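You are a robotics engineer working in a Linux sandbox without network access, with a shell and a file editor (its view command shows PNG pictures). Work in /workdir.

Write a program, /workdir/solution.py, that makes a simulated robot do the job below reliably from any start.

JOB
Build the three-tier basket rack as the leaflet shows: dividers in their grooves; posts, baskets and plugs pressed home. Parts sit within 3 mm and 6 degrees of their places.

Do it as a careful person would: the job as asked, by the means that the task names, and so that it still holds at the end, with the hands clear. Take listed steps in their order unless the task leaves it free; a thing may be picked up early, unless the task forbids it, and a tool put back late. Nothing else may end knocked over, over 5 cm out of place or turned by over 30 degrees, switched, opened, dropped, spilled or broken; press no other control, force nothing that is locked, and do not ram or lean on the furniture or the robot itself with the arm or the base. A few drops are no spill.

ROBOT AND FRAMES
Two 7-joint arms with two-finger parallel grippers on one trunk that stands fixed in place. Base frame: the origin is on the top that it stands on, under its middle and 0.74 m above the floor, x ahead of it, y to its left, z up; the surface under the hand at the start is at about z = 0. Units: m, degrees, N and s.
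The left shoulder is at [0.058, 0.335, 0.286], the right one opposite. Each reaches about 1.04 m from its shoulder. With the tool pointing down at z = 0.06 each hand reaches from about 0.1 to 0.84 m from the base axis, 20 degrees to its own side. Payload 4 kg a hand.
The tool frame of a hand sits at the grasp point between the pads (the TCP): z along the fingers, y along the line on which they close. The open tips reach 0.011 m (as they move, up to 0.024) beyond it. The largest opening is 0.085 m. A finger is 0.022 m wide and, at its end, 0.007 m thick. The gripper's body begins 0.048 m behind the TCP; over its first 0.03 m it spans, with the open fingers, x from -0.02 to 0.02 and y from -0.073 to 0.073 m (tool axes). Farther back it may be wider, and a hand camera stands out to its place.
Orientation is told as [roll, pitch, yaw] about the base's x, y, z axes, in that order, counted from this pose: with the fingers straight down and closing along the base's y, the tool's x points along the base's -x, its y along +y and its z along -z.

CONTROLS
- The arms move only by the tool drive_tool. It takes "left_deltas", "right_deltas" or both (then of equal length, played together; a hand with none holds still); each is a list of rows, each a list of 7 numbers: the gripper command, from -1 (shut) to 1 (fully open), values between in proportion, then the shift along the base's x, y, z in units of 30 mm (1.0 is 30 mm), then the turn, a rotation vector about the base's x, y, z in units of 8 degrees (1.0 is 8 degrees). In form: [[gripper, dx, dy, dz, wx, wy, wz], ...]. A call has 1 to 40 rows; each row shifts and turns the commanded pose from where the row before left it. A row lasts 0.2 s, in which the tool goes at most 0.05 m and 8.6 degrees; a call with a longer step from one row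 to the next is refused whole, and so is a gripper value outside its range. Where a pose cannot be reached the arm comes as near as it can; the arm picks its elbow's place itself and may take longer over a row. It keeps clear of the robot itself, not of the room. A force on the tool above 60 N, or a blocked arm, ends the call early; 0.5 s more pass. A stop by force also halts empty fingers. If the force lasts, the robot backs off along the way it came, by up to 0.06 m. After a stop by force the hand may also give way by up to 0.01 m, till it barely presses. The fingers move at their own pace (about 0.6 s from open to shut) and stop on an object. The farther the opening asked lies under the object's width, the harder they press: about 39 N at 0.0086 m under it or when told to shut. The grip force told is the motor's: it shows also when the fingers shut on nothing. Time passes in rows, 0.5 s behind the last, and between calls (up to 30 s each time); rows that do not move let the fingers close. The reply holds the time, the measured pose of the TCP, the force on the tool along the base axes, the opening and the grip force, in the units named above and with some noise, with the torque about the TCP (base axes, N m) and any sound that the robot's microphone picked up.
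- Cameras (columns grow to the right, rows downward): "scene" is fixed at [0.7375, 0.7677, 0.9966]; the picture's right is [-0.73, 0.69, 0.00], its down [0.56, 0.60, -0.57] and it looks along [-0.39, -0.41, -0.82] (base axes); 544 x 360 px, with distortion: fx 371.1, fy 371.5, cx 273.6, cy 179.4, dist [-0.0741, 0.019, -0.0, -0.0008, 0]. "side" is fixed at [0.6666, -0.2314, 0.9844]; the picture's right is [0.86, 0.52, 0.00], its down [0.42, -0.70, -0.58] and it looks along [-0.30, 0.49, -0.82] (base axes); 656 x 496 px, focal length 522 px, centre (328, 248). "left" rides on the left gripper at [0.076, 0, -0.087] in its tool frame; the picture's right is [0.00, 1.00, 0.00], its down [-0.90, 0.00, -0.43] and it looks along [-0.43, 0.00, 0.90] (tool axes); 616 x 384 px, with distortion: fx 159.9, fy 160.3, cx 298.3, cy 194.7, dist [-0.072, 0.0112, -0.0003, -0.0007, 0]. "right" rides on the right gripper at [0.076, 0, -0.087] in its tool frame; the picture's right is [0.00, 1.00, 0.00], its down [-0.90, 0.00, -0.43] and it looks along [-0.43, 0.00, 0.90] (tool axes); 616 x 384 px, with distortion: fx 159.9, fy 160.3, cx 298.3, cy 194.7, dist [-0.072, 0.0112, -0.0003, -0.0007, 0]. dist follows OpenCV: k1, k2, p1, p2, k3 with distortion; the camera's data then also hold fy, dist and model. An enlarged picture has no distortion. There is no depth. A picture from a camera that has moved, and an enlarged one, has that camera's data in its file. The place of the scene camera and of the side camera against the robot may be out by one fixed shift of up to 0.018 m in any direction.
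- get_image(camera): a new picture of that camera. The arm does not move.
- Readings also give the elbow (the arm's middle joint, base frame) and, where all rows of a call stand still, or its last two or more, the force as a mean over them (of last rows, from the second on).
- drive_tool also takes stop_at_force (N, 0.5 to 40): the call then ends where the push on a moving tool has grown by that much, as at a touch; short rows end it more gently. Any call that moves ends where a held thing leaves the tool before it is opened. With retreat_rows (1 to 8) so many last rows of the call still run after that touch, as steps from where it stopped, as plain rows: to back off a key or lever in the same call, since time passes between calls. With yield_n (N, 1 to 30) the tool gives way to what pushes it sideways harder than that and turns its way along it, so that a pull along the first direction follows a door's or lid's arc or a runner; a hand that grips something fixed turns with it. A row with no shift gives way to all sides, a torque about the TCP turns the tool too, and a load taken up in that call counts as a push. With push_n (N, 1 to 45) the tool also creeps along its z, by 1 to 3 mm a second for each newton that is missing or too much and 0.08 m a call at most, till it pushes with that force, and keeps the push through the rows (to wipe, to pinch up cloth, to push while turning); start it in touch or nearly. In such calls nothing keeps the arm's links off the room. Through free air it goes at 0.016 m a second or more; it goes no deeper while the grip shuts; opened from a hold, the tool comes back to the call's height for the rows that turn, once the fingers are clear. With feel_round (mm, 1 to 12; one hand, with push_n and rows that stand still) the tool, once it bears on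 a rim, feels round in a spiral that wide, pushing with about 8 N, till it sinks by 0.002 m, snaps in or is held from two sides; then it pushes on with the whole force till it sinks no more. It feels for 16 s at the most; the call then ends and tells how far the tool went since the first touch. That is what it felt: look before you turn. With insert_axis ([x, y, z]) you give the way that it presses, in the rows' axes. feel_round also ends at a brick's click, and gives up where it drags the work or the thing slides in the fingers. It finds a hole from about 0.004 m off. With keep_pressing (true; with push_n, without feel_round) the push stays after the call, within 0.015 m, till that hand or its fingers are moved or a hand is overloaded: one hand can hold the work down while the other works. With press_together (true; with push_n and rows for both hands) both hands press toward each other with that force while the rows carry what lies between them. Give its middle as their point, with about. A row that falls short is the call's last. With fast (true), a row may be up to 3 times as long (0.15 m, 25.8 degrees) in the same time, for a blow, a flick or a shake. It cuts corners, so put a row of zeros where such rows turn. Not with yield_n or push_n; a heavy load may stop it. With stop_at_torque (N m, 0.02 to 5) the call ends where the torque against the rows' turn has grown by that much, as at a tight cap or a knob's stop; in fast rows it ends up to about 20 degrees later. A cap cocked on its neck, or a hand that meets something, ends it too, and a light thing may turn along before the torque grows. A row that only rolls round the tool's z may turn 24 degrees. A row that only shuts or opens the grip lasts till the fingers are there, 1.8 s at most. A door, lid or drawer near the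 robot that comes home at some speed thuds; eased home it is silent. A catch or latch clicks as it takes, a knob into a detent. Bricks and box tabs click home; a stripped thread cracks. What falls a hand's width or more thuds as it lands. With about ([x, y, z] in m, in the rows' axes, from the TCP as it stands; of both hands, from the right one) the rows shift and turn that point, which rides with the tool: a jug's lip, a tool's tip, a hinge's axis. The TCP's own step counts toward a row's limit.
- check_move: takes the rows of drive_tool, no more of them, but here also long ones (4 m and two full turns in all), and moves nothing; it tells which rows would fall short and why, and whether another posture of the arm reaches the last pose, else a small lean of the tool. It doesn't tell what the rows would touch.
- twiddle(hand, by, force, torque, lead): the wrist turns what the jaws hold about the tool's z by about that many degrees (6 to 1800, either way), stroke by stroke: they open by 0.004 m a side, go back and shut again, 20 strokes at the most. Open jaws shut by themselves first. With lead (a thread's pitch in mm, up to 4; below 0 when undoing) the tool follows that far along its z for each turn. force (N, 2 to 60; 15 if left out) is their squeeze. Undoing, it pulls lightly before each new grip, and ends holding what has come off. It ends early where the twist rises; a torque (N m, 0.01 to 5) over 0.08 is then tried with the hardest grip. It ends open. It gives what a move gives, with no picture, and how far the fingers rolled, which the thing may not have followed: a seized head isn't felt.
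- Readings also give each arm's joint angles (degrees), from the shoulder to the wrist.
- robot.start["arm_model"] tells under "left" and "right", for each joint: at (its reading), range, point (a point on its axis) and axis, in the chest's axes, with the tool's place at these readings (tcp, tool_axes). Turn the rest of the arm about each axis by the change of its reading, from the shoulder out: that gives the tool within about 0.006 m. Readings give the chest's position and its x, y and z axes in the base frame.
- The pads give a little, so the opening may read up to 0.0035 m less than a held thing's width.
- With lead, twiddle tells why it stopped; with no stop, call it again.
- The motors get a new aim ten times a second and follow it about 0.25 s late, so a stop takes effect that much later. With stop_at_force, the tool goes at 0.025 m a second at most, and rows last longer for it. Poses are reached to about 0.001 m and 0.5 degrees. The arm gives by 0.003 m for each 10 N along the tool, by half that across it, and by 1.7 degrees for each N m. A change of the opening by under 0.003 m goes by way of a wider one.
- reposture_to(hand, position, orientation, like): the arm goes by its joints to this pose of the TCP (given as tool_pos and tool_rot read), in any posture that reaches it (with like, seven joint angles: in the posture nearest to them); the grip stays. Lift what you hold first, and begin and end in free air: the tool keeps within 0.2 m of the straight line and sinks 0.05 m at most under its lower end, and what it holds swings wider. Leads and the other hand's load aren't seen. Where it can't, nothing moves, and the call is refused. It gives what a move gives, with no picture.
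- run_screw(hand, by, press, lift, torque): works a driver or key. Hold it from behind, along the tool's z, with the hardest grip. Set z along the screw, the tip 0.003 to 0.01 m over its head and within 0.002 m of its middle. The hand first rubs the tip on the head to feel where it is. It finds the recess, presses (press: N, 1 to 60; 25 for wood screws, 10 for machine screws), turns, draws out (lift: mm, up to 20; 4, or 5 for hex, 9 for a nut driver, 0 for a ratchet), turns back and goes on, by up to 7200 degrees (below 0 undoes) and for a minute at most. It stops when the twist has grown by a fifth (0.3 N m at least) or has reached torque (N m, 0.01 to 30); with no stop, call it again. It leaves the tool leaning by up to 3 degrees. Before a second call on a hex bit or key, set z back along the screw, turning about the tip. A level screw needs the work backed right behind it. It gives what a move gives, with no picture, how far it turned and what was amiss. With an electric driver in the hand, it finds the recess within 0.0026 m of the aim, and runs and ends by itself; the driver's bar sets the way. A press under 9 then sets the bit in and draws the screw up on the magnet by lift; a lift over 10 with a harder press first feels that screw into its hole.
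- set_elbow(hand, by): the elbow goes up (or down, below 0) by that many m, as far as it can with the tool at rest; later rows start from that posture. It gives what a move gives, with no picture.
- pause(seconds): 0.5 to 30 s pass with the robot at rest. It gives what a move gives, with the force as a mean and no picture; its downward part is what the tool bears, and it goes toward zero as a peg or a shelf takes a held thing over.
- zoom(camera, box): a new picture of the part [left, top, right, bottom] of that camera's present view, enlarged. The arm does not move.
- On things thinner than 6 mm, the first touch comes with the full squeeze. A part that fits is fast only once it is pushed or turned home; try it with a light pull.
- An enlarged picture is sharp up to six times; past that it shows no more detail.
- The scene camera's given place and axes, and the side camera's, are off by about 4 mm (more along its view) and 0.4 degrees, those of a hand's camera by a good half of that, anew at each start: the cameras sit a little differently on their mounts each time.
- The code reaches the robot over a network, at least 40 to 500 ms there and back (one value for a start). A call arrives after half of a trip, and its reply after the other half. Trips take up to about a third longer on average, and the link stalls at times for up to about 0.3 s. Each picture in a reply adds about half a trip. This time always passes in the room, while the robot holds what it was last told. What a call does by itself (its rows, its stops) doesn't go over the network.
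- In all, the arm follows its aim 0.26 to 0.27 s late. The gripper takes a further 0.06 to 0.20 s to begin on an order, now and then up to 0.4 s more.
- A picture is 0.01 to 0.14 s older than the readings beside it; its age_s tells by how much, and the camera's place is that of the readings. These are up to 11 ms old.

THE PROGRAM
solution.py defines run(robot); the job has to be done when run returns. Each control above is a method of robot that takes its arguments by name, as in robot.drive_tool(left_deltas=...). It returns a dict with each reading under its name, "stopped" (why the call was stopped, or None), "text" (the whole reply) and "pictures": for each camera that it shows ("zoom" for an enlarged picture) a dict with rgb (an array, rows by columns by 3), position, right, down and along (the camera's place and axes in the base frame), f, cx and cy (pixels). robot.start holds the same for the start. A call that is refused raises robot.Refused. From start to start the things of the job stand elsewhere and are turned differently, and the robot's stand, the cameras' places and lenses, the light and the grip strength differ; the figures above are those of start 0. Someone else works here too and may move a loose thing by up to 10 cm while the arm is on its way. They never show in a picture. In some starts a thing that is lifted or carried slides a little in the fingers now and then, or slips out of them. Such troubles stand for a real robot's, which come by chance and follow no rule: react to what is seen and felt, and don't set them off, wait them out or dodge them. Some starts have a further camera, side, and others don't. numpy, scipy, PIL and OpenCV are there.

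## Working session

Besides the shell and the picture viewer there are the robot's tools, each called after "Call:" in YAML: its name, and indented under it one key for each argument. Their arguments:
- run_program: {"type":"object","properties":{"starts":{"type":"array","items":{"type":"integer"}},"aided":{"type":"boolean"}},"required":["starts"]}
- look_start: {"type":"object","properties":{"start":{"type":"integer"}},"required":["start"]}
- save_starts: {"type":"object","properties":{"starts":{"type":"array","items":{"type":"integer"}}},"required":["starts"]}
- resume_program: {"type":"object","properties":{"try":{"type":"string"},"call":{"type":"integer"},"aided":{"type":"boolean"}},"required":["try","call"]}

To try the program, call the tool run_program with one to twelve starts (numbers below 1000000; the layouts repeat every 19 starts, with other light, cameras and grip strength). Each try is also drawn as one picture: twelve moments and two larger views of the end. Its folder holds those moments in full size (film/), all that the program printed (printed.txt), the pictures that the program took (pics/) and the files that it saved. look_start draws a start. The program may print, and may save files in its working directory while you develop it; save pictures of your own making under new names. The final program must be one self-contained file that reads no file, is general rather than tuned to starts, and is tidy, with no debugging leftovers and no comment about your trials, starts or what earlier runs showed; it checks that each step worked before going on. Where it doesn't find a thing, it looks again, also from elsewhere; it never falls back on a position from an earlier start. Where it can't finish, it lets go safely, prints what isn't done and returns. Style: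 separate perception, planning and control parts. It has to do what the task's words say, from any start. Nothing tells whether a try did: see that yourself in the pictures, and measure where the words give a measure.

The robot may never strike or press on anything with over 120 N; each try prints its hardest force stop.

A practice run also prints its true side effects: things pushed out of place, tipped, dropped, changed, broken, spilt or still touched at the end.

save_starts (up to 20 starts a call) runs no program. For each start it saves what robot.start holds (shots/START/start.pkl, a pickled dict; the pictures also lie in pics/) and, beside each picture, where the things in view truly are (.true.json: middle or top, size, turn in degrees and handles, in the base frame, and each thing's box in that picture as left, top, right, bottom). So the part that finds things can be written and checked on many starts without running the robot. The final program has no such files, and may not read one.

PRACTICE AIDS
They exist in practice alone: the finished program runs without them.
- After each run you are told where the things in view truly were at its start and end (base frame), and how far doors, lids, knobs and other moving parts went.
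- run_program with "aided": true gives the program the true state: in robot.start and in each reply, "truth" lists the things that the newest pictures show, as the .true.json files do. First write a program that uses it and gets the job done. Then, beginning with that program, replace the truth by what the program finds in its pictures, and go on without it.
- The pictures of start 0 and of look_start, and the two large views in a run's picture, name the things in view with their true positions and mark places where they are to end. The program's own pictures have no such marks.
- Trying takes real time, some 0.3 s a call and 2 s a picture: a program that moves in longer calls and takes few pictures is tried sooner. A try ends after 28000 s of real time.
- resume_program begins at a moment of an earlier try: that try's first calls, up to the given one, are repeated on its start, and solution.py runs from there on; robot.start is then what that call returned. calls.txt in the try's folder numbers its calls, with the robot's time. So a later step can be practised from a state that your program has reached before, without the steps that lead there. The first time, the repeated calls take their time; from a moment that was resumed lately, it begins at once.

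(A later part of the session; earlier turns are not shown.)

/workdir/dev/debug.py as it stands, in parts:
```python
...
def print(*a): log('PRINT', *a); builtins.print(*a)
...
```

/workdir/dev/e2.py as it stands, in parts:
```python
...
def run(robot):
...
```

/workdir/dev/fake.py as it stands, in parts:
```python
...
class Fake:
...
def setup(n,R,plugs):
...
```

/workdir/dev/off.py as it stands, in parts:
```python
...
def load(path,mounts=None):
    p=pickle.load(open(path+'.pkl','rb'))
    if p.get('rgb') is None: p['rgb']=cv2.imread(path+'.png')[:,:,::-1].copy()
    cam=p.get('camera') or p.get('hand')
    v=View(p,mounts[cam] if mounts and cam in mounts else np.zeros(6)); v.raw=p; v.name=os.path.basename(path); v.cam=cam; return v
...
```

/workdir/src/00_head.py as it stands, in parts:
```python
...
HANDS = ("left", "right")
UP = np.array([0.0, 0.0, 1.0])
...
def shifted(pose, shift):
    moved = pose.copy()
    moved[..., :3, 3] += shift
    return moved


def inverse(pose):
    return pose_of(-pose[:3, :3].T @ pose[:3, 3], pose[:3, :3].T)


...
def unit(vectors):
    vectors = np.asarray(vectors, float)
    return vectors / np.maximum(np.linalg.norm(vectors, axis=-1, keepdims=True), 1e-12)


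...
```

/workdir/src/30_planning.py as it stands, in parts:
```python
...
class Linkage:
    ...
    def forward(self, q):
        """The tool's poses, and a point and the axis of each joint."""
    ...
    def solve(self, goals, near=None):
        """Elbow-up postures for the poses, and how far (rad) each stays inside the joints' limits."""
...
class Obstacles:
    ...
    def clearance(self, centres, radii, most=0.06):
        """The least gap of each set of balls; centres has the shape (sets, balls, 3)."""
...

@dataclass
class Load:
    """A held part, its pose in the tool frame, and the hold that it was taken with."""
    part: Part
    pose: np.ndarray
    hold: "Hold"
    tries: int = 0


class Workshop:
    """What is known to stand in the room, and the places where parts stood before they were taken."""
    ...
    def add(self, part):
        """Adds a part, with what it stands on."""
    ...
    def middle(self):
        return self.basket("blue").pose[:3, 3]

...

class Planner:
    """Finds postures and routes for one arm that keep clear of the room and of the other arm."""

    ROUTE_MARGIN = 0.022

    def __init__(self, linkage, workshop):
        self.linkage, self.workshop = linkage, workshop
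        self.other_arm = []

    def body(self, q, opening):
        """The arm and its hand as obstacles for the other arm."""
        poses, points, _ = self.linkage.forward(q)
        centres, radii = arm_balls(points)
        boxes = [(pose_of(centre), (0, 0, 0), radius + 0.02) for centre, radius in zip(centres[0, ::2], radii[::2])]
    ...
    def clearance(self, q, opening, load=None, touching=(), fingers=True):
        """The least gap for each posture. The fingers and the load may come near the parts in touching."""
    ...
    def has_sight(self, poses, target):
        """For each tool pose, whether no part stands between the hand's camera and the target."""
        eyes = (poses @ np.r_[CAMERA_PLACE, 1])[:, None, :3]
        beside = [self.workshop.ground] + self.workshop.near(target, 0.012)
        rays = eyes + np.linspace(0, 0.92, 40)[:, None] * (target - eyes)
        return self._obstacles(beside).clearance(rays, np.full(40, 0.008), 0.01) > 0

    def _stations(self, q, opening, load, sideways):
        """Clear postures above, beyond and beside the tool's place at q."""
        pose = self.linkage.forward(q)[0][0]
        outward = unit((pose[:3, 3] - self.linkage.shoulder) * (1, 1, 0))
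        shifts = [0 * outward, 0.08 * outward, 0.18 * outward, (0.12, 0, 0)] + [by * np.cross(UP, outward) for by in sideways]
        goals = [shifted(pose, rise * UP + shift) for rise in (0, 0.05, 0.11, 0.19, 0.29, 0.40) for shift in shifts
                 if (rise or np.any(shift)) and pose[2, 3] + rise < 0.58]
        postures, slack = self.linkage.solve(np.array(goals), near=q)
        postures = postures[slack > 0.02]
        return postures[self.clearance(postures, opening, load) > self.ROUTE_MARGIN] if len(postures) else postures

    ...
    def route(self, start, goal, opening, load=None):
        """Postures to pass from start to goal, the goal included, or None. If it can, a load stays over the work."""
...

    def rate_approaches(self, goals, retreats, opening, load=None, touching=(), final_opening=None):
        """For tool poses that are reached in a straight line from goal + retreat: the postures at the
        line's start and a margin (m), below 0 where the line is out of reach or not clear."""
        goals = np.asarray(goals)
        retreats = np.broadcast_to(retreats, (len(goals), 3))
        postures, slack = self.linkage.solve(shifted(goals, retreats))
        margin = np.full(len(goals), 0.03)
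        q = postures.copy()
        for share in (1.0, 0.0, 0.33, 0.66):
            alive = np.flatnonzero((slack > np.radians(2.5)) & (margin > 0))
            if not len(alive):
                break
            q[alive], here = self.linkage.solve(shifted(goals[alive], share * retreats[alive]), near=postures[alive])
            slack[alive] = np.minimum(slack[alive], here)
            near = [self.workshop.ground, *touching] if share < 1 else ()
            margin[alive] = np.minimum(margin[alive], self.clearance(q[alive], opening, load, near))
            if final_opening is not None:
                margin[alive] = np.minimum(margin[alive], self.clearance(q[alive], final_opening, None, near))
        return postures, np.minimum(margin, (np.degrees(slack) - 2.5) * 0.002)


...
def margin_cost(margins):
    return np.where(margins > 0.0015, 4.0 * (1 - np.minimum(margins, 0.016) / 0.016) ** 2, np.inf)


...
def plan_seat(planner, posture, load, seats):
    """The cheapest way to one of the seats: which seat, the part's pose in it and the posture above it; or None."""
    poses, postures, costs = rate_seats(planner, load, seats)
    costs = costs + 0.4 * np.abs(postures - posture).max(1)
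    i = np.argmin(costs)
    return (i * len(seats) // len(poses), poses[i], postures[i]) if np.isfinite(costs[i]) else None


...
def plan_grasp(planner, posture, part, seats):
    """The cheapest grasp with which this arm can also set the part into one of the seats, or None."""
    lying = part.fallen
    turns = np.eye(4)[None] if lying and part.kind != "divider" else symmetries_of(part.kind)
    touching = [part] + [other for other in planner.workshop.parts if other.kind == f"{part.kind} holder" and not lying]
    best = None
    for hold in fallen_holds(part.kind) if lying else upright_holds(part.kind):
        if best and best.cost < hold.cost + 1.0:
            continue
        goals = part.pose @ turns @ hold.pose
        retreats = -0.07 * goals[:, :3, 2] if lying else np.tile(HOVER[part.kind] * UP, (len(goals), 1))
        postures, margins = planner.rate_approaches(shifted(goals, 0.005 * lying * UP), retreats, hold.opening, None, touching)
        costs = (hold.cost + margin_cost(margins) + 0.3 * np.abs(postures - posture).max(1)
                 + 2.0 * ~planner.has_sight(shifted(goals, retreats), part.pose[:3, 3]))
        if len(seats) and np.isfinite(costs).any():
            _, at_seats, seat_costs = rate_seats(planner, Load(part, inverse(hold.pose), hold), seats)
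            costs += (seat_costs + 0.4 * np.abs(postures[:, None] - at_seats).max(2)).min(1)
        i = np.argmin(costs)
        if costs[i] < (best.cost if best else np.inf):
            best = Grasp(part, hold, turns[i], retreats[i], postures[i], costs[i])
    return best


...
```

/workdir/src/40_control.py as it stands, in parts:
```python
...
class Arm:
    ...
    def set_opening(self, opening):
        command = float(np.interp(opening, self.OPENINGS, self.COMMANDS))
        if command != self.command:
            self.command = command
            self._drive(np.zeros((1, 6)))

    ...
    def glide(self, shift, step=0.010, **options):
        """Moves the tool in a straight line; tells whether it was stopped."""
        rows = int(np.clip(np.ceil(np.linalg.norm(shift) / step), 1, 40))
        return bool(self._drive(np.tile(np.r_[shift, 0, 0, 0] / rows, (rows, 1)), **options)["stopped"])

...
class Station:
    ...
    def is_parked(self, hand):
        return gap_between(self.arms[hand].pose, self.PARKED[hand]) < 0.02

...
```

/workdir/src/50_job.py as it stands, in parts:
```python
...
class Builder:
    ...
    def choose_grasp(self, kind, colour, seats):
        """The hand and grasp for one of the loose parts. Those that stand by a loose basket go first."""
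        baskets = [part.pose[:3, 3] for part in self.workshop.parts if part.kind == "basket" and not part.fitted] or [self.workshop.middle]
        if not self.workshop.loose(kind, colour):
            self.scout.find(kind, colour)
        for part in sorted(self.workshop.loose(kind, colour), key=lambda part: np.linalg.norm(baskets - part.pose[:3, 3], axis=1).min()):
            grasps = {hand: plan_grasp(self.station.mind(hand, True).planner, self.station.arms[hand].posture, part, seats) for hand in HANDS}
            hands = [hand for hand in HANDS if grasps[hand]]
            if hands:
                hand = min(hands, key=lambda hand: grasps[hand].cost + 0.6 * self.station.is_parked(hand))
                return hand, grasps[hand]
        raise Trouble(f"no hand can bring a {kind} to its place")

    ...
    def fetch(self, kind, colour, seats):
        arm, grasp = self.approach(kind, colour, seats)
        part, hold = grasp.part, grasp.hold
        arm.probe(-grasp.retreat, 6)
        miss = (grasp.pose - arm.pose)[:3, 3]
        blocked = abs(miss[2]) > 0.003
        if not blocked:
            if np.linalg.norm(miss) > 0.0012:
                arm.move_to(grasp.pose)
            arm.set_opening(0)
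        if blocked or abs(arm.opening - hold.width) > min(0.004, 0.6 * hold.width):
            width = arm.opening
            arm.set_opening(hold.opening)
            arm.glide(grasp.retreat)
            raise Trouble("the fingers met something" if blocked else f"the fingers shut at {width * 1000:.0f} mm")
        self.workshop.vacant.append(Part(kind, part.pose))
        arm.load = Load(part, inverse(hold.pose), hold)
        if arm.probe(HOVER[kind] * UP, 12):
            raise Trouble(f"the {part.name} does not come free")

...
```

```bash
cd /workdir && cat > tmp/r1.py <<'E'
import sys; sys.path.insert(0,'/workdir/dev'); import fake; from fake import *
fake.V=False
o=Planner.route
def rt(s,a,b,op,load=None):
    r=o(s,a,b,op,load)
    if r is None:
        pickle.dump((s.linkage.__dict__,[(p.kind,p.colour,p.fitted,p.pose) for p in s.workshop.parts],s.workshop.fixtures,s.other_arm,a,b,op),open('/workdir/tmp/route.pk','wb'))
        np.set_printoptions(suppress=True,precision=3,linewidth=170)
        print(np.degrees(a),np.degrees(b),s.clearance(np.array([a,b]),op,load),[len(s._stations(q,op,load,())) for q in (a,b)])
        P=s.linkage.forward(np.array([a,b]))[0]; print(P[:,:3,3])
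        Q=a+np.linspace(0,1,21)[:,None]*(b-a); print(s.clearance(Q,op,load))
        for q in (a,b): print(s.linkage.forward(s._stations(q,op,load,()))[0][:,:3,3].T)
        sys.exit()
    return r
Planner.route=rt
R=Fake(0); R.costs=[]; setup(0,R,[(0.171,0.147,0.035),(0.488,-0.151,0.023)]); run(R)
E
python tmp/r1.py
```

```text
[-20.  -10.2   0.  106.8  -0.   83.4 125. ] [ 48.201  56.898   0.     55.267  -0.007  67.839 131.785] [0.04  0.013] [11, 0]
[[ 0.284  0.41   0.354]
 [ 0.488 -0.151  0.088]]
[0.04  0.034 0.042 0.043 0.041 0.039 0.037 0.035 0.034 0.032 0.03  0.028 0.026 0.025 0.023 0.022 0.021 0.019 0.016 0.014 0.013]
[[0.36  0.455 0.404 0.284 0.36  0.455 0.404 0.284 0.36  0.455 0.404]
 [0.435 0.467 0.41  0.41  0.435 0.467 0.41  0.41  0.435 0.467 0.41 ]
 [0.354 0.354 0.354 0.404 0.404 0.404 0.404 0.464 0.464 0.464 0.464]]
[]
```

```bash
cd /workdir && python - <<'E'
p='src/30_planning.py'; s=open(p).read()
a=s.index('    def _stations(self, q'); b=s.index('    def rate_approaches')
s=s[:a]+'''    def _stations(self, q, sideways):
        """Postures above, beyond and beside the tool's place at q."""
        pose = self.linkage.forward(q)[0][0]
        outward = unit((pose[:3, 3] - self.linkage.shoulder) * (1, 1, 0))
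        shifts = [0 * outward, 0.08 * outward, 0.18 * outward, (0.12, 0, 0)] + [by * np.cross(UP, outward) for by in sideways]
        goals = [shifted(pose, rise * UP + shift) for rise in (0, 0.05, 0.11, 0.19, 0.29, 0.40) for shift in shifts
                 if (rise or np.any(shift)) and pose[2, 3] + rise < 0.62]
        postures, slack = self.linkage.solve(np.array(goals), near=q)
        return postures[slack > 0.02]

    def _leg_is_clear(self, a, b, ends, trip):
        share = np.linspace(0, 1, 2 + int(np.degrees(np.abs(b - a)[:6].sum() + np.abs(b - a)[6] / 3) / 2.0))
        postures = a + share[:, None] * (b - a)
        places = self.linkage.forward(postures)[0][:, :3, 3]
        from_a, from_b = (np.linalg.norm(places - places[i], axis=1) for i in (0, -1))
        needed = np.minimum(trip.margin, np.minimum(ends[0] + 0.1 * from_a, ends[1] + 0.1 * from_b) - 0.002)
        return places[:, 0].max() < trip.farthest and all(
            (self.clearance(postures[some], trip.opening, trip.load) >= needed[some]).all() for some in (slice(None, None, 5), slice(None)))

    def route(self, start, goal, opening, load=None):
        """Postures to pass from start to goal, the goal included, or None. If it can, a load stays over the work."""
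        ends = np.array([start, goal])
        trips = [Trip(opening, load, 0.022), Trip(opening, load, 0.012)]
        if load:
            trips.insert(0, Trip(opening, load, 0.022, max(*self.linkage.forward(ends)[0][:, 0, 3] + 0.02, self.workshop.middle[0] + 0.15)))
        if self._leg_is_clear(start, goal, self.clearance(ends, opening, load), trips[0]):
            return [goal]
        for trip, sideways in itertools.product(trips, ((), (-0.2, -0.08, 0.08, 0.2))):
            route = self._search(np.vstack([ends] + [self._stations(q, sideways) for q in ends]), trip)
            if route:
                return route
        return None

    def _search(self, nodes, trip):
        """The cheapest clear way through the postures, from the first to the second. A load is kept low."""
        gaps, places = self.clearance(nodes, trip.opening, trip.load), self.linkage.forward(nodes)[0][:, :3, 3]
        usable = {1, *np.flatnonzero((gaps > trip.margin) & (places[:, 0] < trip.farthest))}
        steps = np.abs(nodes[:, None] - nodes[None])
        cost = steps.max(2) + 0.15 * steps.sum(2) + 0.3 + (1.5 * places[:, 2] if trip.load else 0)
        queue, settled = [(0.0, 0.0, (0,))], set()
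        while queue:
            _, so_far, path = heapq.heappop(queue)
            at = path[-1]
            if at in settled or (at and not self._leg_is_clear(nodes[path[-2]], nodes[at], gaps[[path[-2], at]], trip)):
                continue
            if at == 1:
                return [nodes[i] for i in path[1:]]
            settled.add(at)
            for i in usable - settled:
                heapq.heappush(queue, (so_far + cost[at, i] + (cost[i, 1] if i != 1 else 0), so_far + cost[at, i], path + (i,)))
        return None

    def shun_cost(self, goals):
        """A cost for tool poses close to those with which a step has failed."""
        costs = np.zeros(len(goals))
        for pose in self.shunned:
            alike = (np.einsum("nij,ij->n", goals[:, :3, :3], pose[:3, :3]) - 1) / 2 > np.cos(np.radians(40))
            costs += 3.0 * (alike & (np.linalg.norm(goals[:, :3, 3] - pose[:3, 3], axis=1) < 0.025))
        return costs

'''+s[b:]
s=s.replace('''    ROUTE_MARGIN = 0.022

''','').replace('''        self.other_arm = []
''','''        self.other_arm, self.shunned = [], []
''')
s=s.replace('''class Planner:''','''@dataclass
class Trip:
    """The terms of a route: the hand's opening and load, the gap to keep, and how far ahead the tool may swing."""
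    opening: float
    load: Load
    margin: float
    farthest: float = np.inf


class Planner:''')
s=s.replace('''4.0 * (1 - np.minimum(margins, 0.016) / 0.016) ** 2, np.inf)''','''4.0 * np.maximum(1 - margins / 0.016, 0) ** 2 + 1.5 * (1 - margins / 0.03) ** 2, np.inf)''')
s=s.replace('''                 + 2.0 * ~planner.has_sight(''','''                 + planner.shun_cost(goals) + 2.0 * ~planner.has_sight(''')
s=s.replace('''    costs = costs + 0.4 * np.abs(postures - posture).max(1)
    i = np.argmin(costs)
    return (i * len''','''    costs = costs + 0.4 * np.abs(postures - posture).max(1) + planner.shun_cost(poses @ inverse(load.pose))
    i = np.argmin(costs)
    return (i * len''')
open(p,'w').write(s)
p='src/50_job.py'; s=open(p).read()
s=s.replace('''            hands = [hand for hand in HANDS if grasps[hand]]
            if hands:
                hand = min(hands, key=lambda hand: grasps[hand].cost + 0.6 * self.station.is_parked(hand))
                return hand, grasps[hand]
''','''            for hand in sorted(filter(grasps.get, HANDS), key=lambda hand: grasps[hand].cost + 0.6 * self.station.is_parked(hand)):
                arm, grasp = self.station.arms[hand], grasps[hand]
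                if arm.planner.route(arm.posture, grasp.posture, grasp.hold.opening):
                    return hand, grasp
''')
s=s.replace('''            arm.set_opening(hold.opening)
            arm.glide(grasp.retreat)
''','''            arm.planner.shunned.append(grasp.pose)
            arm.set_opening(hold.opening)
            arm.glide(grasp.retreat)
''')
open(p,'w').write(s)
E
(timeout 570 python dev/fake.py 0,1,2,3,4,5,6,7,8,9 > tmp/a.txt & timeout 570 python dev/fake.py 10,11,12,13,14,15,16,17,18 > tmp/b.txt; wait); cat tmp/a.txt tmp/b.txt
```

```text
(no output)
```

```bash
cd /workdir && export OMP_NUM_THREADS=1 OPENBLAS_NUM_THREADS=1; (timeout 3000 python -u dev/fake.py 0,1,2,3,4,5,6,7,8,9 > tmp/a.txt 2>&1 &) ; (timeout 3000 python -u dev/fake.py 10,11,12,13,14,15,16,17,18 > tmp/b.txt 2>&1 &) ; dev/build /dev/null; sleep 200; cat tmp/a.txt tmp/b.txt
```

```text
1962 solution.py
The rack is built.
0 l2.9 l3.4 l1.5 l1.7 l2.1 l2.8 l1.3 l1.7 l1.5 l1.5 l1.7 l2.0 l1.0 l1.5 l2.9 l0.8 l0.7 l2.1 sim 684 wall 63 pics 20 far 0.49
The rack is built.
1 l3.0 l3.3 l1.4 l1.7 r1.8 l3.0 l1.4 l1.5 l1.5 l1.5 l1.7 l2.0 l1.0 l1.3 l2.9 l0.7 r1.2 l2.3 sim 712 wall 74 pics 20 far 0.49
The rack is built.
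2 l2.9 l3.4 l1.6 l1.7 r1.6 l2.8 l1.4 l1.7 l1.5 l1.5 l1.7 l2.0 l1.0 l1.5 l3.2 l3.0 l2.3 l2.1 sim 703 wall 60 pics 20 far 0.49
The rack is built.
10 l2.9 l3.4 l1.5 l1.6 r1.8 l3.0 l1.7 l1.7 l1.5 l1.5 l1.7 l2.0 l1.0 l1.5 l2.9 l0.7 l0.7 l2.1 sim 691 wall 61 pics 20 far 0.49
The rack is built.
11 l2.9 l3.4 l1.4 l1.7 r1.8 l3.0 l1.3 l1.7 l1.5 l1.5 l1.7 l2.0 l1.0 l1.5 l2.9 l0.7 l1.9 l2.1 sim 693 wall 78 pics 20 far 0.49
```

Call:
run_program:
  starts: [1]
  aided: true

```text
start 1: the program ran to its end; ended at 946 s after 362 calls; force stops 0; side effects: desk divider is still touched; picture: runs/014_start1/film.png
truly, at the start (base frame, m): grey divider middle [0.385, 0.55, 0.037], turned 90.0 degrees; grey divider middle [0.385, 0.595, 0.037], turned 90.0 degrees; grey divider middle [0.385, 0.64, 0.037], turned 90.0 degrees; grey divider middle [0.385, 0.685, 0.037], turned 90.0 degrees; pink basket middle [0.14, 0.013, 0.036], turned -89.0 degrees; yellow basket middle [0.219, 0.633, 0.036], turned -89.0 degrees; short post middle [0.415, -0.105, 0.067], turned 90.0 degrees; short post middle [0.415, -0.059, 0.067], turned 90.0 degrees; short post middle [0.415, -0.013, 0.067], turned 90.0 degrees; short post middle [0.415, 0.033, 0.067], turned 90.0 degrees; short post middle [0.35, -0.105, 0.067], turned 90.0 degrees; short post middle [0.35, -0.059, 0.067], turned 90.0 degrees; short post middle [0.35, -0.013, 0.067], turned 90.0 degrees; short post middle [0.35, 0.033, 0.067], turned 90.0 degrees; domed plug middle [0.35, -0.189, 0.012], turned 175.0 degrees; domed plug middle [0.417, 0.482, 0.024], turned -130.0 degrees
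truly, at the end (base frame, m): grey divider middle [0.219, 0.3, 0.157], turned 90.0 degrees; grey divider middle [0.218, 0.339, 0.052], turned 90.0 degrees; grey divider middle [0.219, 0.259, 0.052], turned 90.0 degrees; grey divider middle [0.376, 0.686, 0.339], turned 130.0 degrees; pink basket middle [0.218, 0.3, 0.153], turned -90.0 degrees; yellow basket middle [0.219, 0.633, 0.036], turned -89.0 degrees; short post middle [0.415, -0.105, 0.067], turned 90.0 degrees; short post middle [0.415, -0.059, 0.067], turned 90.0 degrees; short post middle [0.415, -0.013, 0.067], turned 90.0 degrees; short post middle [0.415, 0.033, 0.067], turned 90.0 degrees; short post middle [0.152, 0.41, 0.113], turned 90.0 degrees; short post middle [0.152, 0.19, 0.113], turned 60.0 degrees; short post middle [0.284, 0.41, 0.113], turned -165.0 degrees; short post middle [0.284, 0.19, 0.113], turned 120.0 degrees; domed plug middle [0.35, -0.189, 0.012], turned 175.0 degrees; domed plug middle [0.417, 0.482, 0.024], turned -130.0 degrees
divider on the pink basket: the divider is not in its grooves; trying again
divider on the pink basket: the divider was not where it had been seen; trying again
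divider on the pink basket: the divider was not where it had been seen; trying again
divider on the pink basket: the divider did not go in; trying again
divider on the pink basket: the divider did not go in; trying again
divider on the pink basket: the divider did not go in; trying again
divider on the pink basket: the divider did not go in; trying again
divider on the pink basket: the divider did not go in; trying again
Giving up: the divider did not go in.
Not done: the divider on the pink basket.
Not done: the post on the pink basket.
Not done: the post on the pink basket.
Not done: the post on the pink basket.
Not done: the post on the pink basket.
Not done: the yellow basket on the pink basket.
Not done: the divider on the yellow basket.
Not done: the plug on the yellow basket.
Not done: the plug on the yellow basket.
Not done: the plug on the yellow basket.
Not done: the plug on the yellow basket.
```

```bash
cd /workdir; cat tmp/a.txt tmp/b.txt | grep -v "is built" | cut -c1-150; grep -v "repos err\|drive g=\|TRUE" runs/014_start1/log.txt | cut -c1-200 | head -150
```

```text
0 l2.9 l3.4 l1.5 l1.7 l2.1 l2.8 l1.3 l1.7 l1.5 l1.5 l1.7 l2.0 l1.0 l1.5 l2.9 l0.8 l0.7 l2.1 sim 684 wall 63 pics 20 far 0.49
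1 l3.0 l3.3 l1.4 l1.7 r1.8 l3.0 l1.4 l1.5 l1.5 l1.5 l1.7 l2.0 l1.0 l1.3 l2.9 l0.7 r1.2 l2.3 sim 712 wall 74 pics 20 far 0.49
2 l2.9 l3.4 l1.6 l1.7 r1.6 l2.8 l1.4 l1.7 l1.5 l1.5 l1.7 l2.0 l1.0 l1.5 l3.2 l3.0 l2.3 l2.1 sim 703 wall 60 pics 20 far 0.49
3 l2.9 l3.4 l1.5 l1.6 r1.8 l3.0 l1.3 l1.7 l1.5 l1.5 l1.7 l2.0 l1.0 l1.5 l2.9 l0.7 l0.8 l2.1 sim 693 wall 48 pics 20 far 0.49
4 l2.9 l3.4 l1.8 l1.8 l2.3 l3.2 l1.7 l1.6 l1.4 l1.5 l1.7 l2.0 l1.0 l1.5 l2.2 l2.9 l0.7 l2.1 sim 696 wall 72 pics 20 far 0.49
5 l2.9 l3.4 l1.5 l1.6 r1.8 l3.0 l1.3 l1.7 l1.5 l1.5 l1.7 l2.0 l1.0 l1.5 l2.9 l0.7 l2.4 l2.2 sim 698 wall 67 pics 20 far 0.49
6 l2.9 l3.4 l1.5 l1.7 l2.1 l2.8 l1.3 l1.7 l1.5 l1.5 l1.7 l2.0 l1.0 l1.5 l2.9 l0.7 l1.2 l2.1 sim 687 wall 73 pics 20 far 0.49
7 l2.9 l3.4 l1.5 l1.6 r1.8 l3.0 l1.4 l1.7 l1.5 l1.5 l1.7 l2.0 l0.9 l1.5 l3.7 l2.9 l2.1 l2.2 sim 694 wall 91 pics 20 far 0.52
8 l2.9 l3.4 l1.6 l1.8 l2.3 l2.7 l1.4 l1.6 l1.5 l1.5 l1.7 l2.0 l1.0 l1.5 l2.9 l0.7 l0.7 l2.1 sim 683 wall 59 pics 20 far 0.49
9 l2.9 l3.4 l1.6 l1.7 r1.6 l2.8 l2.0 l1.7 l1.5 l1.5 l1.7 l2.0 l1.0 l1.5 l1.3 l2.9 l0.7 l2.1 sim 702 wall 66 pics 20 far 0.49
10 l2.9 l3.4 l1.5 l1.6 r1.8 l3.0 l1.7 l1.7 l1.5 l1.5 l1.7 l2.0 l1.0 l1.5 l2.9 l0.7 l0.7 l2.1 sim 691 wall 61 pics 20 far 0.49
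11 l2.9 l3.4 l1.4 l1.7 r1.8 l3.0 l1.3 l1.7 l1.5 l1.5 l1.7 l2.0 l1.0 l1.5 l2.9 l0.7 l1.9 l2.1 sim 693 wall 78 pics 20 far 0.49
12 l2.2 l2.5 l1.4 l1.6 l2.0 l2.5 l0.9 l1.9 l1.4 l1.6 l1.8 l1.9 l1.1 l1.5 l2.8 l0.7 l2.2 l1.2 sim 653 wall 64 pics 20 far 0.50
13 l2.9 l3.4 l1.5 l1.7 l2.1 l2.8 l1.3 l1.7 l1.5 l1.5 l1.7 l2.0 l1.0 l1.5 l2.9 l0.7 l1.2 l2.1 sim 690 wall 45 pics 20 far 0.49
14 l2.9 l3.4 l1.5 l1.7 l2.1 l2.8 l1.3 l1.7 l1.5 l1.5 l1.7 l2.0 l1.0 l1.5 l2.3 l3.0 l1.4 l2.1 sim 689 wall 58 pics 20 far 0.49
15 l2.9 l3.4 l1.5 l1.6 r1.8 l3.0 l1.3 l1.7 l1.5 l1.5 l1.7 l2.0 l1.0 l1.5 l2.9 l0.7 l1.0 l2.1 sim 691 wall 47 pics 20 far 0.49
16 l2.9 l3.4 l1.8 l1.8 l2.3 l2.7 l1.6 l1.7 l1.5 l1.5 l1.7 l2.0 l1.0 l1.5 l2.9 l0.7 l0.6 l2.1 sim 684 wall 82 pics 20 far 0.49
17 l2.9 l3.4 l1.6 l1.7 r1.6 l2.8 l1.3 l1.7 l1.5 l1.5 l1.7 l2.0 l1.0 l1.5 l2.9 l0.7 l0.8 l2.1 sim 693 wall 78 pics 20 far 0.49
18 l2.9 l3.4 l1.4 l1.7 r1.8 l3.0 l1.3 l1.6 l1.5 l1.5 l1.7 l2.0 l1.0 l1.5 l2.5 l3.0 l0.8 l2.1 sim 695 wall 61 pics 20 far 0.49
#4 zoom right _sweep
#6 zoom right _sweep
#9 zoom left _sweep
#11 zoom left _sweep
  @sight_basket blue 57 [207.2 299.5  78.7] [ 0.4  0.1 90.2] d=[-5.5  4.1  6.7] [0.4 0.1 0. ] (0.2s)
  @sight_basket blue None (0.0s)
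  @rim_agrees True (0.0s)
  @sight_basket blue 74 [221.6 302.6  70.2] [-0.  -0.1 90. ] d=[ 2.4 -7.8 -1.8] [-0.  -0.1 -0.4] (0.1s)
  @sight_basket blue 75 [221.7 302.6  70.3] [-0.  -0.2 89.9] d=[14.3 -9.4 -1.7] [-0.  -0.2  8.4] (0.1s)
  @rim_agrees True (0.0s)
  @rim_agrees True (0.0s)
#14 zoom left _calibrate
  @sight_basket blue 114 [215.3 301.8  69. ] [-0.1  0.4 89.9] d=[-0.8  6.3 -3. ] [-0.1  0.4 -0. ] (0.2s)
#17 zoom left _calibrate
  @sight_basket blue 108 [216.1 300.9  69. ] [ 0.2 -0.2 89.9] d=[-1.7  5.6 -3. ] [ 0.2 -0.2 -0.1] (0.2s)
#19 zoom left _calibrate
  @sight_basket blue 116 [220.7 300.2  68.9] [-0.9 -0.  89.9] d=[-2.4  1.  -3.1] [-0.9 -0.   0. ] (0.1s)
#21 zoom left _calibrate
  @sight_basket blue 113 [220.3 297.8  69.1] [-0.7 -0.2 89.9] d=[-4.8  1.4 -2.9] [-0.7 -0.2 -0.1] (0.1s)
#26 zoom right _calibrate
  @sight_basket blue 95 [219.6 301.6  75.4] [ 0.5  0.1 90.1] d=[-1.   2.   3.4] [0.5 0.1 0.1] (0.1s)
#28 zoom right _calibrate
  @sight_basket blue 86 [218.1 301.4  75.3] [-0.4 -0.4 89.8] d=[-1.2  3.6  3.3] [-0.4 -0.4 -0.1] (0.1s)
#30 zoom right _calibrate
  @sight_basket blue 111 [217.4 302.1  76. ] [ 0.4  0.3 90.2] d=[-0.5  4.2  4. ] [0.4 0.3 0.3] (0.1s)
#32 zoom right _calibrate
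  @sight_basket blue 104 [216.5 302.9  76.2] [-0.   0.5 90.3] d=[0.3 5.1 4.2] [-0.   0.5  0.4] (0.1s)
  @_calibrate [217.8 299.6  72.3] [-0.  0. 90.] [array([ 1.28,  3.28, -1.91,  0.01,  0.23,  0.1 ]), array([ 2.68, -1.25,  2.97,  0.14, -0.07,  0.12])] (3.5s)
  @sight_basket pink 56 [129.5  13.1  60.4] [ 0.4 -0.  91.5] d=[-6.5 -5.3  0.4] [ 0.4 -0.   7.3] (0.1s)
  @sight_basket pink 54 [129.5  13.1  60.4] [ 0.4 -0.  91.5] d=[-6.  -7.   0.4] [ 0.4 -0.   7.7] (0.1s)
  @sight_basket pink 54 [129.5  13.1  60.4] [ 0.4 -0.  91.5] d=[ -5.5 -13.3  12.4] [ 0.4 -0.   6.5] (0.1s)
  @sight_basket pink 55 [129.6  13.1  60.4] [ 0.4 -0.  91.5] d=[ -4.9 -15.1  12.4] [ 0.4 -0.   6.9] (0.1s)
  @rim_agrees False (0.0s)
  @rim_agrees False (0.0s)
  @rim_agrees False (0.0s)
  @rim_agrees False (0.0s)
  @sight_basket pink 46 [140.8  13.   60.3] [ 0.1  0.4 91.7] d=[11.4 -1.1  0.3] [ 0.1  0.4 -4.7] (0.1s)
  @sight_basket pink 46 [140.8  13.   60.2] [ 0.1  0.4 91.7] d=[ 8.6 -1.2  0.2] [ 0.1  0.4 -4.2] (0.1s)
  @sight_basket pink 46 [140.9  13.   60.3] [ 0.1  0.4 91.7] d=[ 18.7 -11.5  12.3] [ 0.1  0.4 -4.6] (0.1s)
  @sight_basket pink 46 [140.8  13.   60.2] [ 0.1  0.5 91.7] d=[ 15.9 -11.6  12.2] [ 0.1  0.5 -4.1] (0.1s)
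  @rim_agrees False (0.0s)
  @rim_agrees False (0.0s)
  @rim_agrees False (0.0s)
  @rim_agrees False (0.0s)
  @sight_basket yellow 59 [220.2 630.6  60. ] [-0.3  0.  90.6] d=[-2.2 -0.9 -0. ] [-0.3  0.  -0.2] (0.1s)
  @sight_basket yellow 59 [220.1 630.8  59.6] [-0.2 -0.  90.6] d=[-3.5 -0.1 -0.4] [-0.2 -0.   0.4] (0.1s)
  @sight_basket yellow 58 [207.2 630.4  60. ] [-0.3  0.1 90.6] d=[-8.   2.1 12. ] [-0.3  0.1 -0.6] (0.1s)
  @sight_basket yellow 59 [207.2 630.3  60.1] [-0.3  0.  90.6] d=[-5.6  1.9 12.1] [-0.3  0.  -1.5] (0.1s)
  @rim_agrees False (0.0s)
  @rim_agrees False (0.0s)
  @rim_agrees False (0.0s)
  @rim_agrees False (0.0s)
  @sight_basket yellow 98 [220.9 633.   61.7] [-0.3  0.  90.5] d=[ 0.  -2.9  1.7] [-0.3  0.  -0.2] (0.1s)
  @sight_basket yellow 98 [220.9 633.   61.7] [-0.3  0.  90.5] d=[-0.2 -5.9  1.7] [-0.3  0.  -0.3] (0.1s)
  @sight_basket yellow 98 [220.9 633.   61.6] [-0.3  0.  90.5] d=[ 4.5 -8.4 13.6] [-0.3  0.   0.8] (0.1s)
  @sight_basket yellow 98 [220.9 633.   61.6] [-0.3  0.  90.5] d=[  2.3 -10.8  13.6] [-0.3  0.  -0.1] (0.1s)
  @rim_agrees True (0.0s)
  @rim_agrees True (0.0s)
  @rim_agrees True (0.0s)
  @rim_agrees True (0.0s)
  @search post 0.83@[349, -13, 67] 0.82@[414, -59, 67] 0.82@[349, -59, 67] 0.81@[414, -13, 67] 0.81@[349, -106, 67] 0.81@[414, -105, 67] 0.81@[350, 32, 67] 0.73@[414, 32, 67] 0.34@[388, -181, 67] (0.7
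  @search post 0.76@[349, 32, 67] 0.72@[349, -14, 67] 0.72@[414, -14, 67] 0.71@[349, -60, 67] 0.70@[414, 32, 67] 0.62@[415, -58, 67] 0.56@[350, -105, 67] 0.47@[415, -105, 67] 0.30@[484, 201, 67] (0.9s
  @search post 0.32@[483, 272, 67] (0.7s)
  @search post  (0.9s)
  @search divider 0.51@[223, -153, 37] 0.48@[277, -152, 37] 0.49@[250, -153, 37] 0.41@[357, 7, 36] 0.40@[343, -151, 37] (6.3s)
  @search divider  (9.0s)
  @search divider 0.59@[384, 639, 36] 0.55@[385, 594, 37] 0.50@[384, 549, 37] 0.32@[410, 639, 37] (9.3s)
  @search divider 0.61@[384, 553, 37] 0.41@[409, 553, 36] 0.41@[384, 751, 37] 0.39@[343, 751, 37] 0.38@[409, 751, 37] (5.1s)
  @search plug 0.69@[351, -189, 11] (1.0s)
  @search plug 0.92@[323, 237, 23] 0.73@[481, 233, 11] 0.31@[416, -97, 12] (1.3s)
  @search plug 0.93@[417, 480, 24] 0.78@[322, 237, 23] 0.48@[480, 233, 11] 0.31@[509, 599, 11] (1.3s)
  @search plug 0.78@[417, 481, 23] 0.57@[93, 693, 23] 0.34@[97, 770, 24] (1.0s)
#35 zoom right _sweep
#37 zoom right _sweep
#41 zoom left _sweep
#43 zoom left _sweep
  @sight_basket pink 75 [143.2  13.   61.2] [-0.   0.3 91.8] d=[-0.3 -4.9  1.2] [-0.   0.3  0.4] (0.1s)
  @sight_basket pink 76 [143.1  13.   61.1] [ 0.   0.3 91.8] d=[-0.5 -7.2  1.1] [0.  0.3 0.4] (0.1s)
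  @sight_basket pink 75 [143.2  13.   61.1] [ 0.   0.3 91.8] d=[-4.6 -9.5 13.1] [ 0.   0.3 -1. ] (0.1s)
  @sight_basket pink 75 [143.1  12.9  61.1] [ 0.   0.3 91.8] d=[ -3.6 -11.9  13.1] [0.  0.3 0. ] (0.1s)
  @rim_agrees True (0.0s)
  @rim_agrees True (0.0s)
  @rim_agrees True (0.0s)
  @rim_agrees True (0.0s)
  @sight_basket pink 63 [142.7  15.3  60.5] [-0.4  0.  91.5] d=[ 3.7 -3.7  0.5] [-0.4  0.   0.9] (0.1s)
  @sight_basket pink 62 [142.6  15.4  60.6] [-0.5  0.  91.5] d=[ 5.8 -4.9  0.6] [-0.5  0.   1.5] (0.1s)
  @sight_basket pink 65 [142.5  15.3  60.4] [-0.4  0.1 91.6] d=[  8.8 -12.8  12.4] [-0.4  0.1  0.1] (0.1s)
  @sight_basket pink 64 [142.7  15.3  60.5] [-0.4  0.  91.6] d=[  6.6 -11.8  12.5] [-0.4  0.  -0.6] (0.1s)
  @rim_agrees False (0.0s)
  @rim_agrees False (0.0s)
  @rim_agrees False (0.0s)
  @rim_agrees False (0.0s)
  @survey 
    blue basket [217.8 299.6  72.3] [-0.  0. 90.]
    yellow basket [220.9 633.   60. ] [ 0.   0.  90.5]
    post [349.3 -13.4 119.5] [0. 0. 0.]
    post [414.1 -59.1 119.5] [0. 0. 0.]
    post [349.  -59.5 119.5] [0. 0. 0.]
    post [414.2 -13.2 119.5] [0. 0. 0.]
    post [ 348.8 -105.6  119.5] [0. 0. 0.]
    post [ 413.8 -105.5  119.5] [0. 0. 0.]
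    post [349.5  32.3 119.5] [0. 0. 0.]
    post [414.5  32.4 119.6] [0. 0. 0.]
    divider [384.3 552.9  61. ] [ 0.   0.  -0.2]
    divider [384.4 639.4  61. ] [ 0.   0.  -0.1]
    divider [384.5 594.3  61. ] [ 0.  0. -0.]
    divider [ 223.4 -152.7   61. ] [  0.    0.  179.6]
    plug [416.7 480.5  35. ] [0. 0. 0.]
    plug [322.7 237.4  35. ] [0. 0. 0.]
    plug [480.7 233.1  23. ] [0. 0. 0.]
    plug [ 350.8 -189.2   22.9] [0. 0. 0.]
    pink basket [143.1  13.   60. ] [ 0.   0.  91.8] (47.1s)
  @choose_grasp ===== divider [0.3844 0.6394 0.061 ] left hold 1.00 cost 2.95 (1.8s)
#46 zoom left confirm
  @search divider 0.62@[383, 640, 37] (0.7s)
  @confirm True [382.6 639.6  61. ] [0.  0.  0.1] (0.7s)
#53 zoom left measure_basket
  @sight_basket blue 102 [217.  299.3  72.3] [-0.1 -0.  89.9] d=[-0.4  0.8 -0. ] [-0.1 -0.  -0.1] (0.2s)
  @bring seat [216.9 259.3  76.3] [ -0.    0.1 179.9] (0.8s)
  @entered divider True touch [ 0.  -0.1  0. ] then [ 0.  -0.1  0. ]
  @press height -2.3 (0.5s)
#70 zoom left seen_in_place
  @sight_basket blue 96 [217.8 298.   72.3] [-0.1 -0.  89.9] d=[-1.3 -0.8 -0. ] [-0. -0. -0.] (0.2s)
  @best divider 0.48 [218.1 258.6  76.9] [  0.7   0.1 179.9] d=[-0.4 -0.6  0.6] [0.8 0.  0.1] foot=[ 0.4 -0.1  0.7] (0.3s)
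  @seen_in_place True (0.8s)
  @choose_grasp ===== divider [0.3845 0.5943 0.061 ] left hold 1.00 cost 4.00 (2.4s)
#73 zoom left confirm
  @search divider 0.64@[383, 595, 37] (0.6s)
  @confirm True [383.3 595.2  61.1] [ 0.  0. -0.] (0.7s)
#80 zoom left measure_basket
  @sight_basket blue 78 [216.6 299.   72.3] [-0.1  0.  90. ] d=[ 0.9  1.2 -0. ] [-0.   0.   0.1] (0.2s)
  @bring seat [216.6 339.   76.3] [  0.    0.1 180. ] (0.8s)
  @entered divider True touch [ 0.1 -0.3  0.6] then [ 0.1 -0.3  0.6]
  @press height -2.9 (0.3s)
#91 zoom left seen_in_place
  @sight_basket blue 55 [217.4 299.1  72.3] [-0.1  0.  90.2] d=[ 0.2 -0.8  0. ] [-0.  -0.   0.2] (0.2s)
  @best divider 0.45 [217.2 339.1  76.7] [   0.6    0.  -179.9] d=[0.1 0.  0.4] [ 0.6 -0.1 -0.1] foot=[-0.2 -0.5  0.4] (0.4s)
  @seen_in_place True (0.8s)
  @choose_grasp ===== post [0.3495 0.0323 0.1195] left hold 0.16 cost 1.38 (1.9s)
#94 zoom left confirm
  @search post 0.82@[350, 34, 67] (0.2s)
  @confirm True [349.9  33.6 119.7] [0. 0. 0.] (0.3s)
#100 zoom left measure_load
  @best post 0.58 [282.7 189.6 237.6] [  0.1   0.2 105.5] d=[-0.   0.5  0.1] [ 0.1  0.2 -0. ] foot=[-0.6 -0.5  0.1] (0.2s)
#101 zoom left measure_basket
  @sight_basket blue 27 [217.2 297.9  72.3] [-0.1  0.  90.1] d=[-1.3  0.2  0. ] [ 0.   0.  -0.1] (0.2s)
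  @bring seat [283.2 188.  165.4] [ -0.1   0.  105.1] (0.8s)
      >> heard: snap
  @entered post True touch [0.2 0.9 5.3] then [0.6 0.3 0.1]
  @choose_grasp ===== post [ 0.3493 -0.0134  0.1195] left hold 0.16 cost 1.68 (2.9s)
```

```bash
cd /workdir && grep -v "repos err\|drive g=\|TRUE" runs/014_start1/log.txt | cut -c1-170 | sed -n 151,235p | grep -v "zoom\|@search post\|@confirm True"; dev/lg2 014_start1 "@press height -2.3" 1 >/dev/null; grep -n "#5[4-9] \|#6[0-7] " runs/014_start1/log.txt | cut -c1-190; dev/mm 3 1 runs/014_start1/c00{04,06,09,11,35,37,41,43,70}.png
```

```text
  @best post 0.52 [281.  407.8 237.1] [ -0.    0.1 180. ] d=[ 1.4  0.1 -0.4] [ 0.1  0.1 -0. ] foot=[-1.3 -0.3 -0.4] (0.2s)
  @sight_basket blue 67 [216.8 298.5  72.3] [-0.1  0.1 90. ] d=[0.7 0.5 0. ] [-0.   0.1 -0.1] (0.2s)
  @bring seat [282.6 408.6 165.4] [  0.1   0.1 180. ] (2.2s)
      >> heard: snap
  @entered post True touch [-0.4 -0.1  7. ] then [ 0.1 -0.2 -0.3]
  @choose_grasp ===== post [ 0.349  -0.0595  0.1195] right hold 0.16 cost 1.77 (3.9s)
  @best post 0.67 [148.2 187.8 235.6] [   0.2    0.7 -149.8] d=[ 1.9  0.1 -1. ] [ 0.   0.4 -0. ] foot=[-0.9 -0.7 -1. ] (0.2s)
  @sight_basket blue 84 [217.5 298.2  72.3] [-0.1  0.  89.9] d=[-0.3 -0.7  0. ] [ 0.  -0.  -0.1] (0.2s)
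  @bring seat [151.  188.4 165.2] [   0.1    0.1 -150.1] (0.7s)
      >> heard: snap
  @entered post True touch [0.9 0.5 6.5] then [0.8 0.7 0.3]
  @choose_grasp ===== post [ 0.3488 -0.1056  0.1195] left hold 1.04 cost 3.00 (4.0s)
  @best post 0.73 [151.9 408.6 237.8] [  -0.    -0.3 -150.2] d=[-0.8  0.2  0.5] [ 0.1 -0.4 -0. ] foot=[ 0.2 -0.3  0.5] (0.2s)
  @sight_basket blue 72 [217.3 297.8  72.4] [-0.1  0.  90. ] d=[-0.4  0.2  0. ] [0.  0.  0.1] (0.2s)
  @bring seat [151.1 407.9 165.1] [   0.1    0.1 -150. ] (1.2s)
      >> heard: snap
  @entered post True touch [-0.3 -0.   5.8] then [-0.1  0.1 -0.5]
  @sight_basket blue 94 [217.7 298.3  72.4] [-0.1  0.  89.8] d=[ 0.5 -0.4 -0. ] [-0.   0.  -0.2] (0.2s)
  @best post 0.71 [283.  187.1 165.6] [-0.1 -0.2 89.8] d=[-1.   0.1  0. ] [ 0.  -0.3 -0. ] foot=[-0.2 -0.5  0. ] (0.2s)
  @best post 0.00 [151.1 188.6 165.3] [-0.1  0.  89.8] d=[0. 0. 0.] [0. 0. 0.] foot=[0. 0. 0.] (0.0s)
  @best post 0.75 [283.3 408.  165.4] [-0.3  0.  89.8] d=[-0.1  0.6 -0. ] [-0.2 -0.   0. ] foot=[-0.2 -0.1 -0. ] (0.1s)
  @best post 0.67 [151.  408.5 165.1] [-0.4  0.  89.8] d=[-0.1  0.9  0. ] [-0.3 -0.   0. ] foot=[-0.3 -0.   0. ] (0.1s)
  @measure_posts [ -0.3   0.4 105. ] [0.  0.  0.1] (1.0s)
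  @choose_grasp ===== pink basket [0.1431 0.013  0.06  ] left hold 0.00 cost 1.44 (0.7s)
  @sight_basket pink 97 [139.8  12.2  60.9] [ 0.1 -0.3 91.5] d=[-0.6  3.4  0.9] [ 0.1 -0.3 -0.3] (0.1s)
  @rim_agrees False (0.0s)
  @confirm False [143.1  13.   60. ] [ 0.   0.  91.8] (0.2s)
  @sight_basket pink 101 [140.9  12.3  60.9] [ 0.8  0.2 91.6] d=[ 0.1 -2.2  0.9] [0.8 0.2 0.1] (0.1s)
  @sight_basket pink 100 [140.8  12.3  60.8] [ 0.7  0.1 91.6] d=[-2.1  0.1  0.8] [0.7 0.1 1.8] (0.1s)
  @sight_basket pink 100 [140.8  12.3  60.8] [ 0.7  0.1 91.6] d=[ 4.3 -3.2 12.8] [0.7 0.1 0.5] (0.1s)
  @sight_basket pink 99 [140.8  12.3  60.8] [ 0.7  0.1 91.6] d=[  6.9 -10.4  12.8] [ 0.7  0.1 -2.7] (0.1s)
  @rim_agrees True (0.0s)
  @rim_agrees True (0.0s)
  @rim_agrees True (0.0s)
  @rim_agrees True (0.0s)
  @sight_basket pink 81 [216.6 297.3 241.2] [  1.   -0.1 -90.1] d=[ 0.9 -0.1 -0.5] [ 0.8 -0.1 -0.1] (0.1s)
  @bring seat [217.1 298.1 177.4] [  0.1  -0.  -90.1] (0.7s)
      >> heard: snap
  @sight_basket pink 77 [216.5 298.  177.4] [  0.5   0.  -90.2] d=[-0.1 -0.5 -0.2] [0.3 0.1 0.1] (0.1s)
  @entered basket True touch [-0.1 -0.1  0.3] then [-0.6 -0.1  0.1]
  @press height -2.6 (0.5s)
  @sight_basket pink None (0.0s)
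  @choose_grasp ===== divider [0.3843 0.5529 0.061 ] left hold 0.40 cost 1.71 (1.2s)
  @search divider 0.64@[383, 550, 36] (0.5s)
  @sight_basket pink 105 [217.  299.7 177.5] [  0.2  -0.  -90.2] d=[-1.7 -0.   0.2] [ 0.  -0.  -0.1] (0.1s)
  @bring seat [217.  299.7 181.5] [  0.    0.2 179.8] (0.5s)
  @entered divider True touch [-0.8  0.6 -0.8] then [-0.8  0.6 -0.8]
  @press height -3.5 (0.4s)
PRINT divider on the pink basket: the divider is not in its grooves; trying again
  @choose_grasp ===== divider [0.217  0.2997 0.1815] left hold 0.72 cost 2.24 (1.4s)
  @search divider  (0.4s)
  @confirm False [217.  299.7 181.5] [  0.    0.2 179.8] (0.5s)
  @search divider  (4.4s)
  @search divider 0.43@[355, 158, 37] 0.37@[355, 181, 36] 0.34@[355, 212, 37] (3.5s)
  @search divider  (3.4s)
  @search divider 0.38@[97, 420, 36] 0.37@[123, 450, 24] 0.35@[149, 447, 37] (3.4s)
172:#54 t=149.5 l repos err=[-0.5 -0.1 -0.4] dq=0.1 -> [0.2164, 0.2592, 0.1269] [-0.1, -25.0, 180.0] F[0.2, -0.4, 0.5] T[-0.01, 0.04, -0.01] w=0.0024 
173:#55 t=153.1 l drive g=-1.00 d=[  0.   0. -57.] stop=4 -> [0.2169, 0.2592, 0.0753] [-0.1, -25.1, -180.0] F[0.9, 0.1, 0.8] T[-0.01, -0.02, 0.02] w=0.0024 STOP:stopped in row 15 (left hand)
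175:#56 t=154.2 l drive g=-0.48 d=[0. 0. 0.]  -> [0.2168, 0.2592, 0.0752] [-0.1, -25.1, -180.0] F[-0.8, -0.4, -0.4] T[-0.03, 0.02, 0.0] w=0.0221 
176:#57 t=156.0 l drive g=-0.48 d=[ 0.  0. 60.]  -> [0.2182, 0.259, 0.1356] [-0.1, -25.0, -180.0] F[0.9, 0.3, -0.1] T[-0.02, 0.01, 0.03] w=0.0221 
177:#58 t=158.5 l repos err=[-0.1  0.8 -0.2] dq=1.2 -> [0.3998, 0.4183, 0.2214] [3.2, -12.4, -161.6] F[-0.1, 0.1, 0.3] T[0.01, 0.0, -0.01] w=0.0221 
178:#59 t=160.7 l repos err=[-0.3  0.   0.1] dq=0.5 -> [0.3697, 0.68, 0.3601] [-0.1, -0.2, -140.0] F[0.4, 0.0, 0.1] T[-0.02, 0.05, -0.03] w=0.0221 
179:#60 t=162.1 r drive g=-1.00 d=[0. 0. 0.]  -> [0.3299, -0.33, 0.3795] [-0.1, -0.1, -139.8] F[-0.3, 0.0, 0.4] T[-0.01, 0.0, 0.05] w=0.0 
180:#61 t=164.7 r repos err=[-0.5  0.2 -0.1] dq=0.8 -> [0.4259, -0.0504, 0.301] [0.1, 0.0, -130.0] F[0.0, 1.0, 1.2] T[0.01, 0.01, -0.02] w=0.0 
181:#62 t=167.3 r repos err=[-0.1  0.4 -0.7] dq=1.0 -> [0.2198, 0.2579, 0.1363] [0.1, 0.0, -120.1] F[-0.8, 0.6, 0.0] T[-0.01, -0.01, 0.02] w=0.0 
182:#63 t=170.2 r drive g=-1.00 d=[  0.   0. -40.] stop=3 -> [0.2198, 0.2582, 0.0999] [0.0, 0.0, -120.1] F[0.1, 0.8, 1.2] T[0.01, 0.01, 0.02] w=0.0 STOP:stopped in row 10 (right hand): the f
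183:#64 t=172.0 r drive g=-1.00 d=[0. 0. 0.] push=6 -> [0.2198, 0.2586, 0.0997] [-0.1, 0.3, -120.1] F[0.2, 0.0, 5.9] T[0.02, 0.0, -0.02] w=0.0 
184:#65 t=173.8 r drive g=-1.00 d=[ 0.  0. 55.]  -> [0.2198, 0.2579, 0.1518] [-0.1, 0.3, -120.1] F[-0.3, -0.3, -0.3] T[0.02, 0.01, 0.01] w=0.0 
186:#66 t=176.4 r repos err=[-0.5 -0.4  0.8] dq=0.4 -> [0.4251, -0.0519, 0.3085] [0.5, 0.2, -130.1] F[-0.6, -0.8, -0.7] T[-0.02, 0.02, 0.02] w=0.0 
187:#67 t=178.9 r repos err=[ 0.1 -0.2 -0.4] dq=1.4 -> [0.3301, -0.3302, 0.3796] [-0.1, 0.0, -140.2] F[0.1, 0.3, -0.7] T[0.02, 0.01, 0.01] w=0.0 
```

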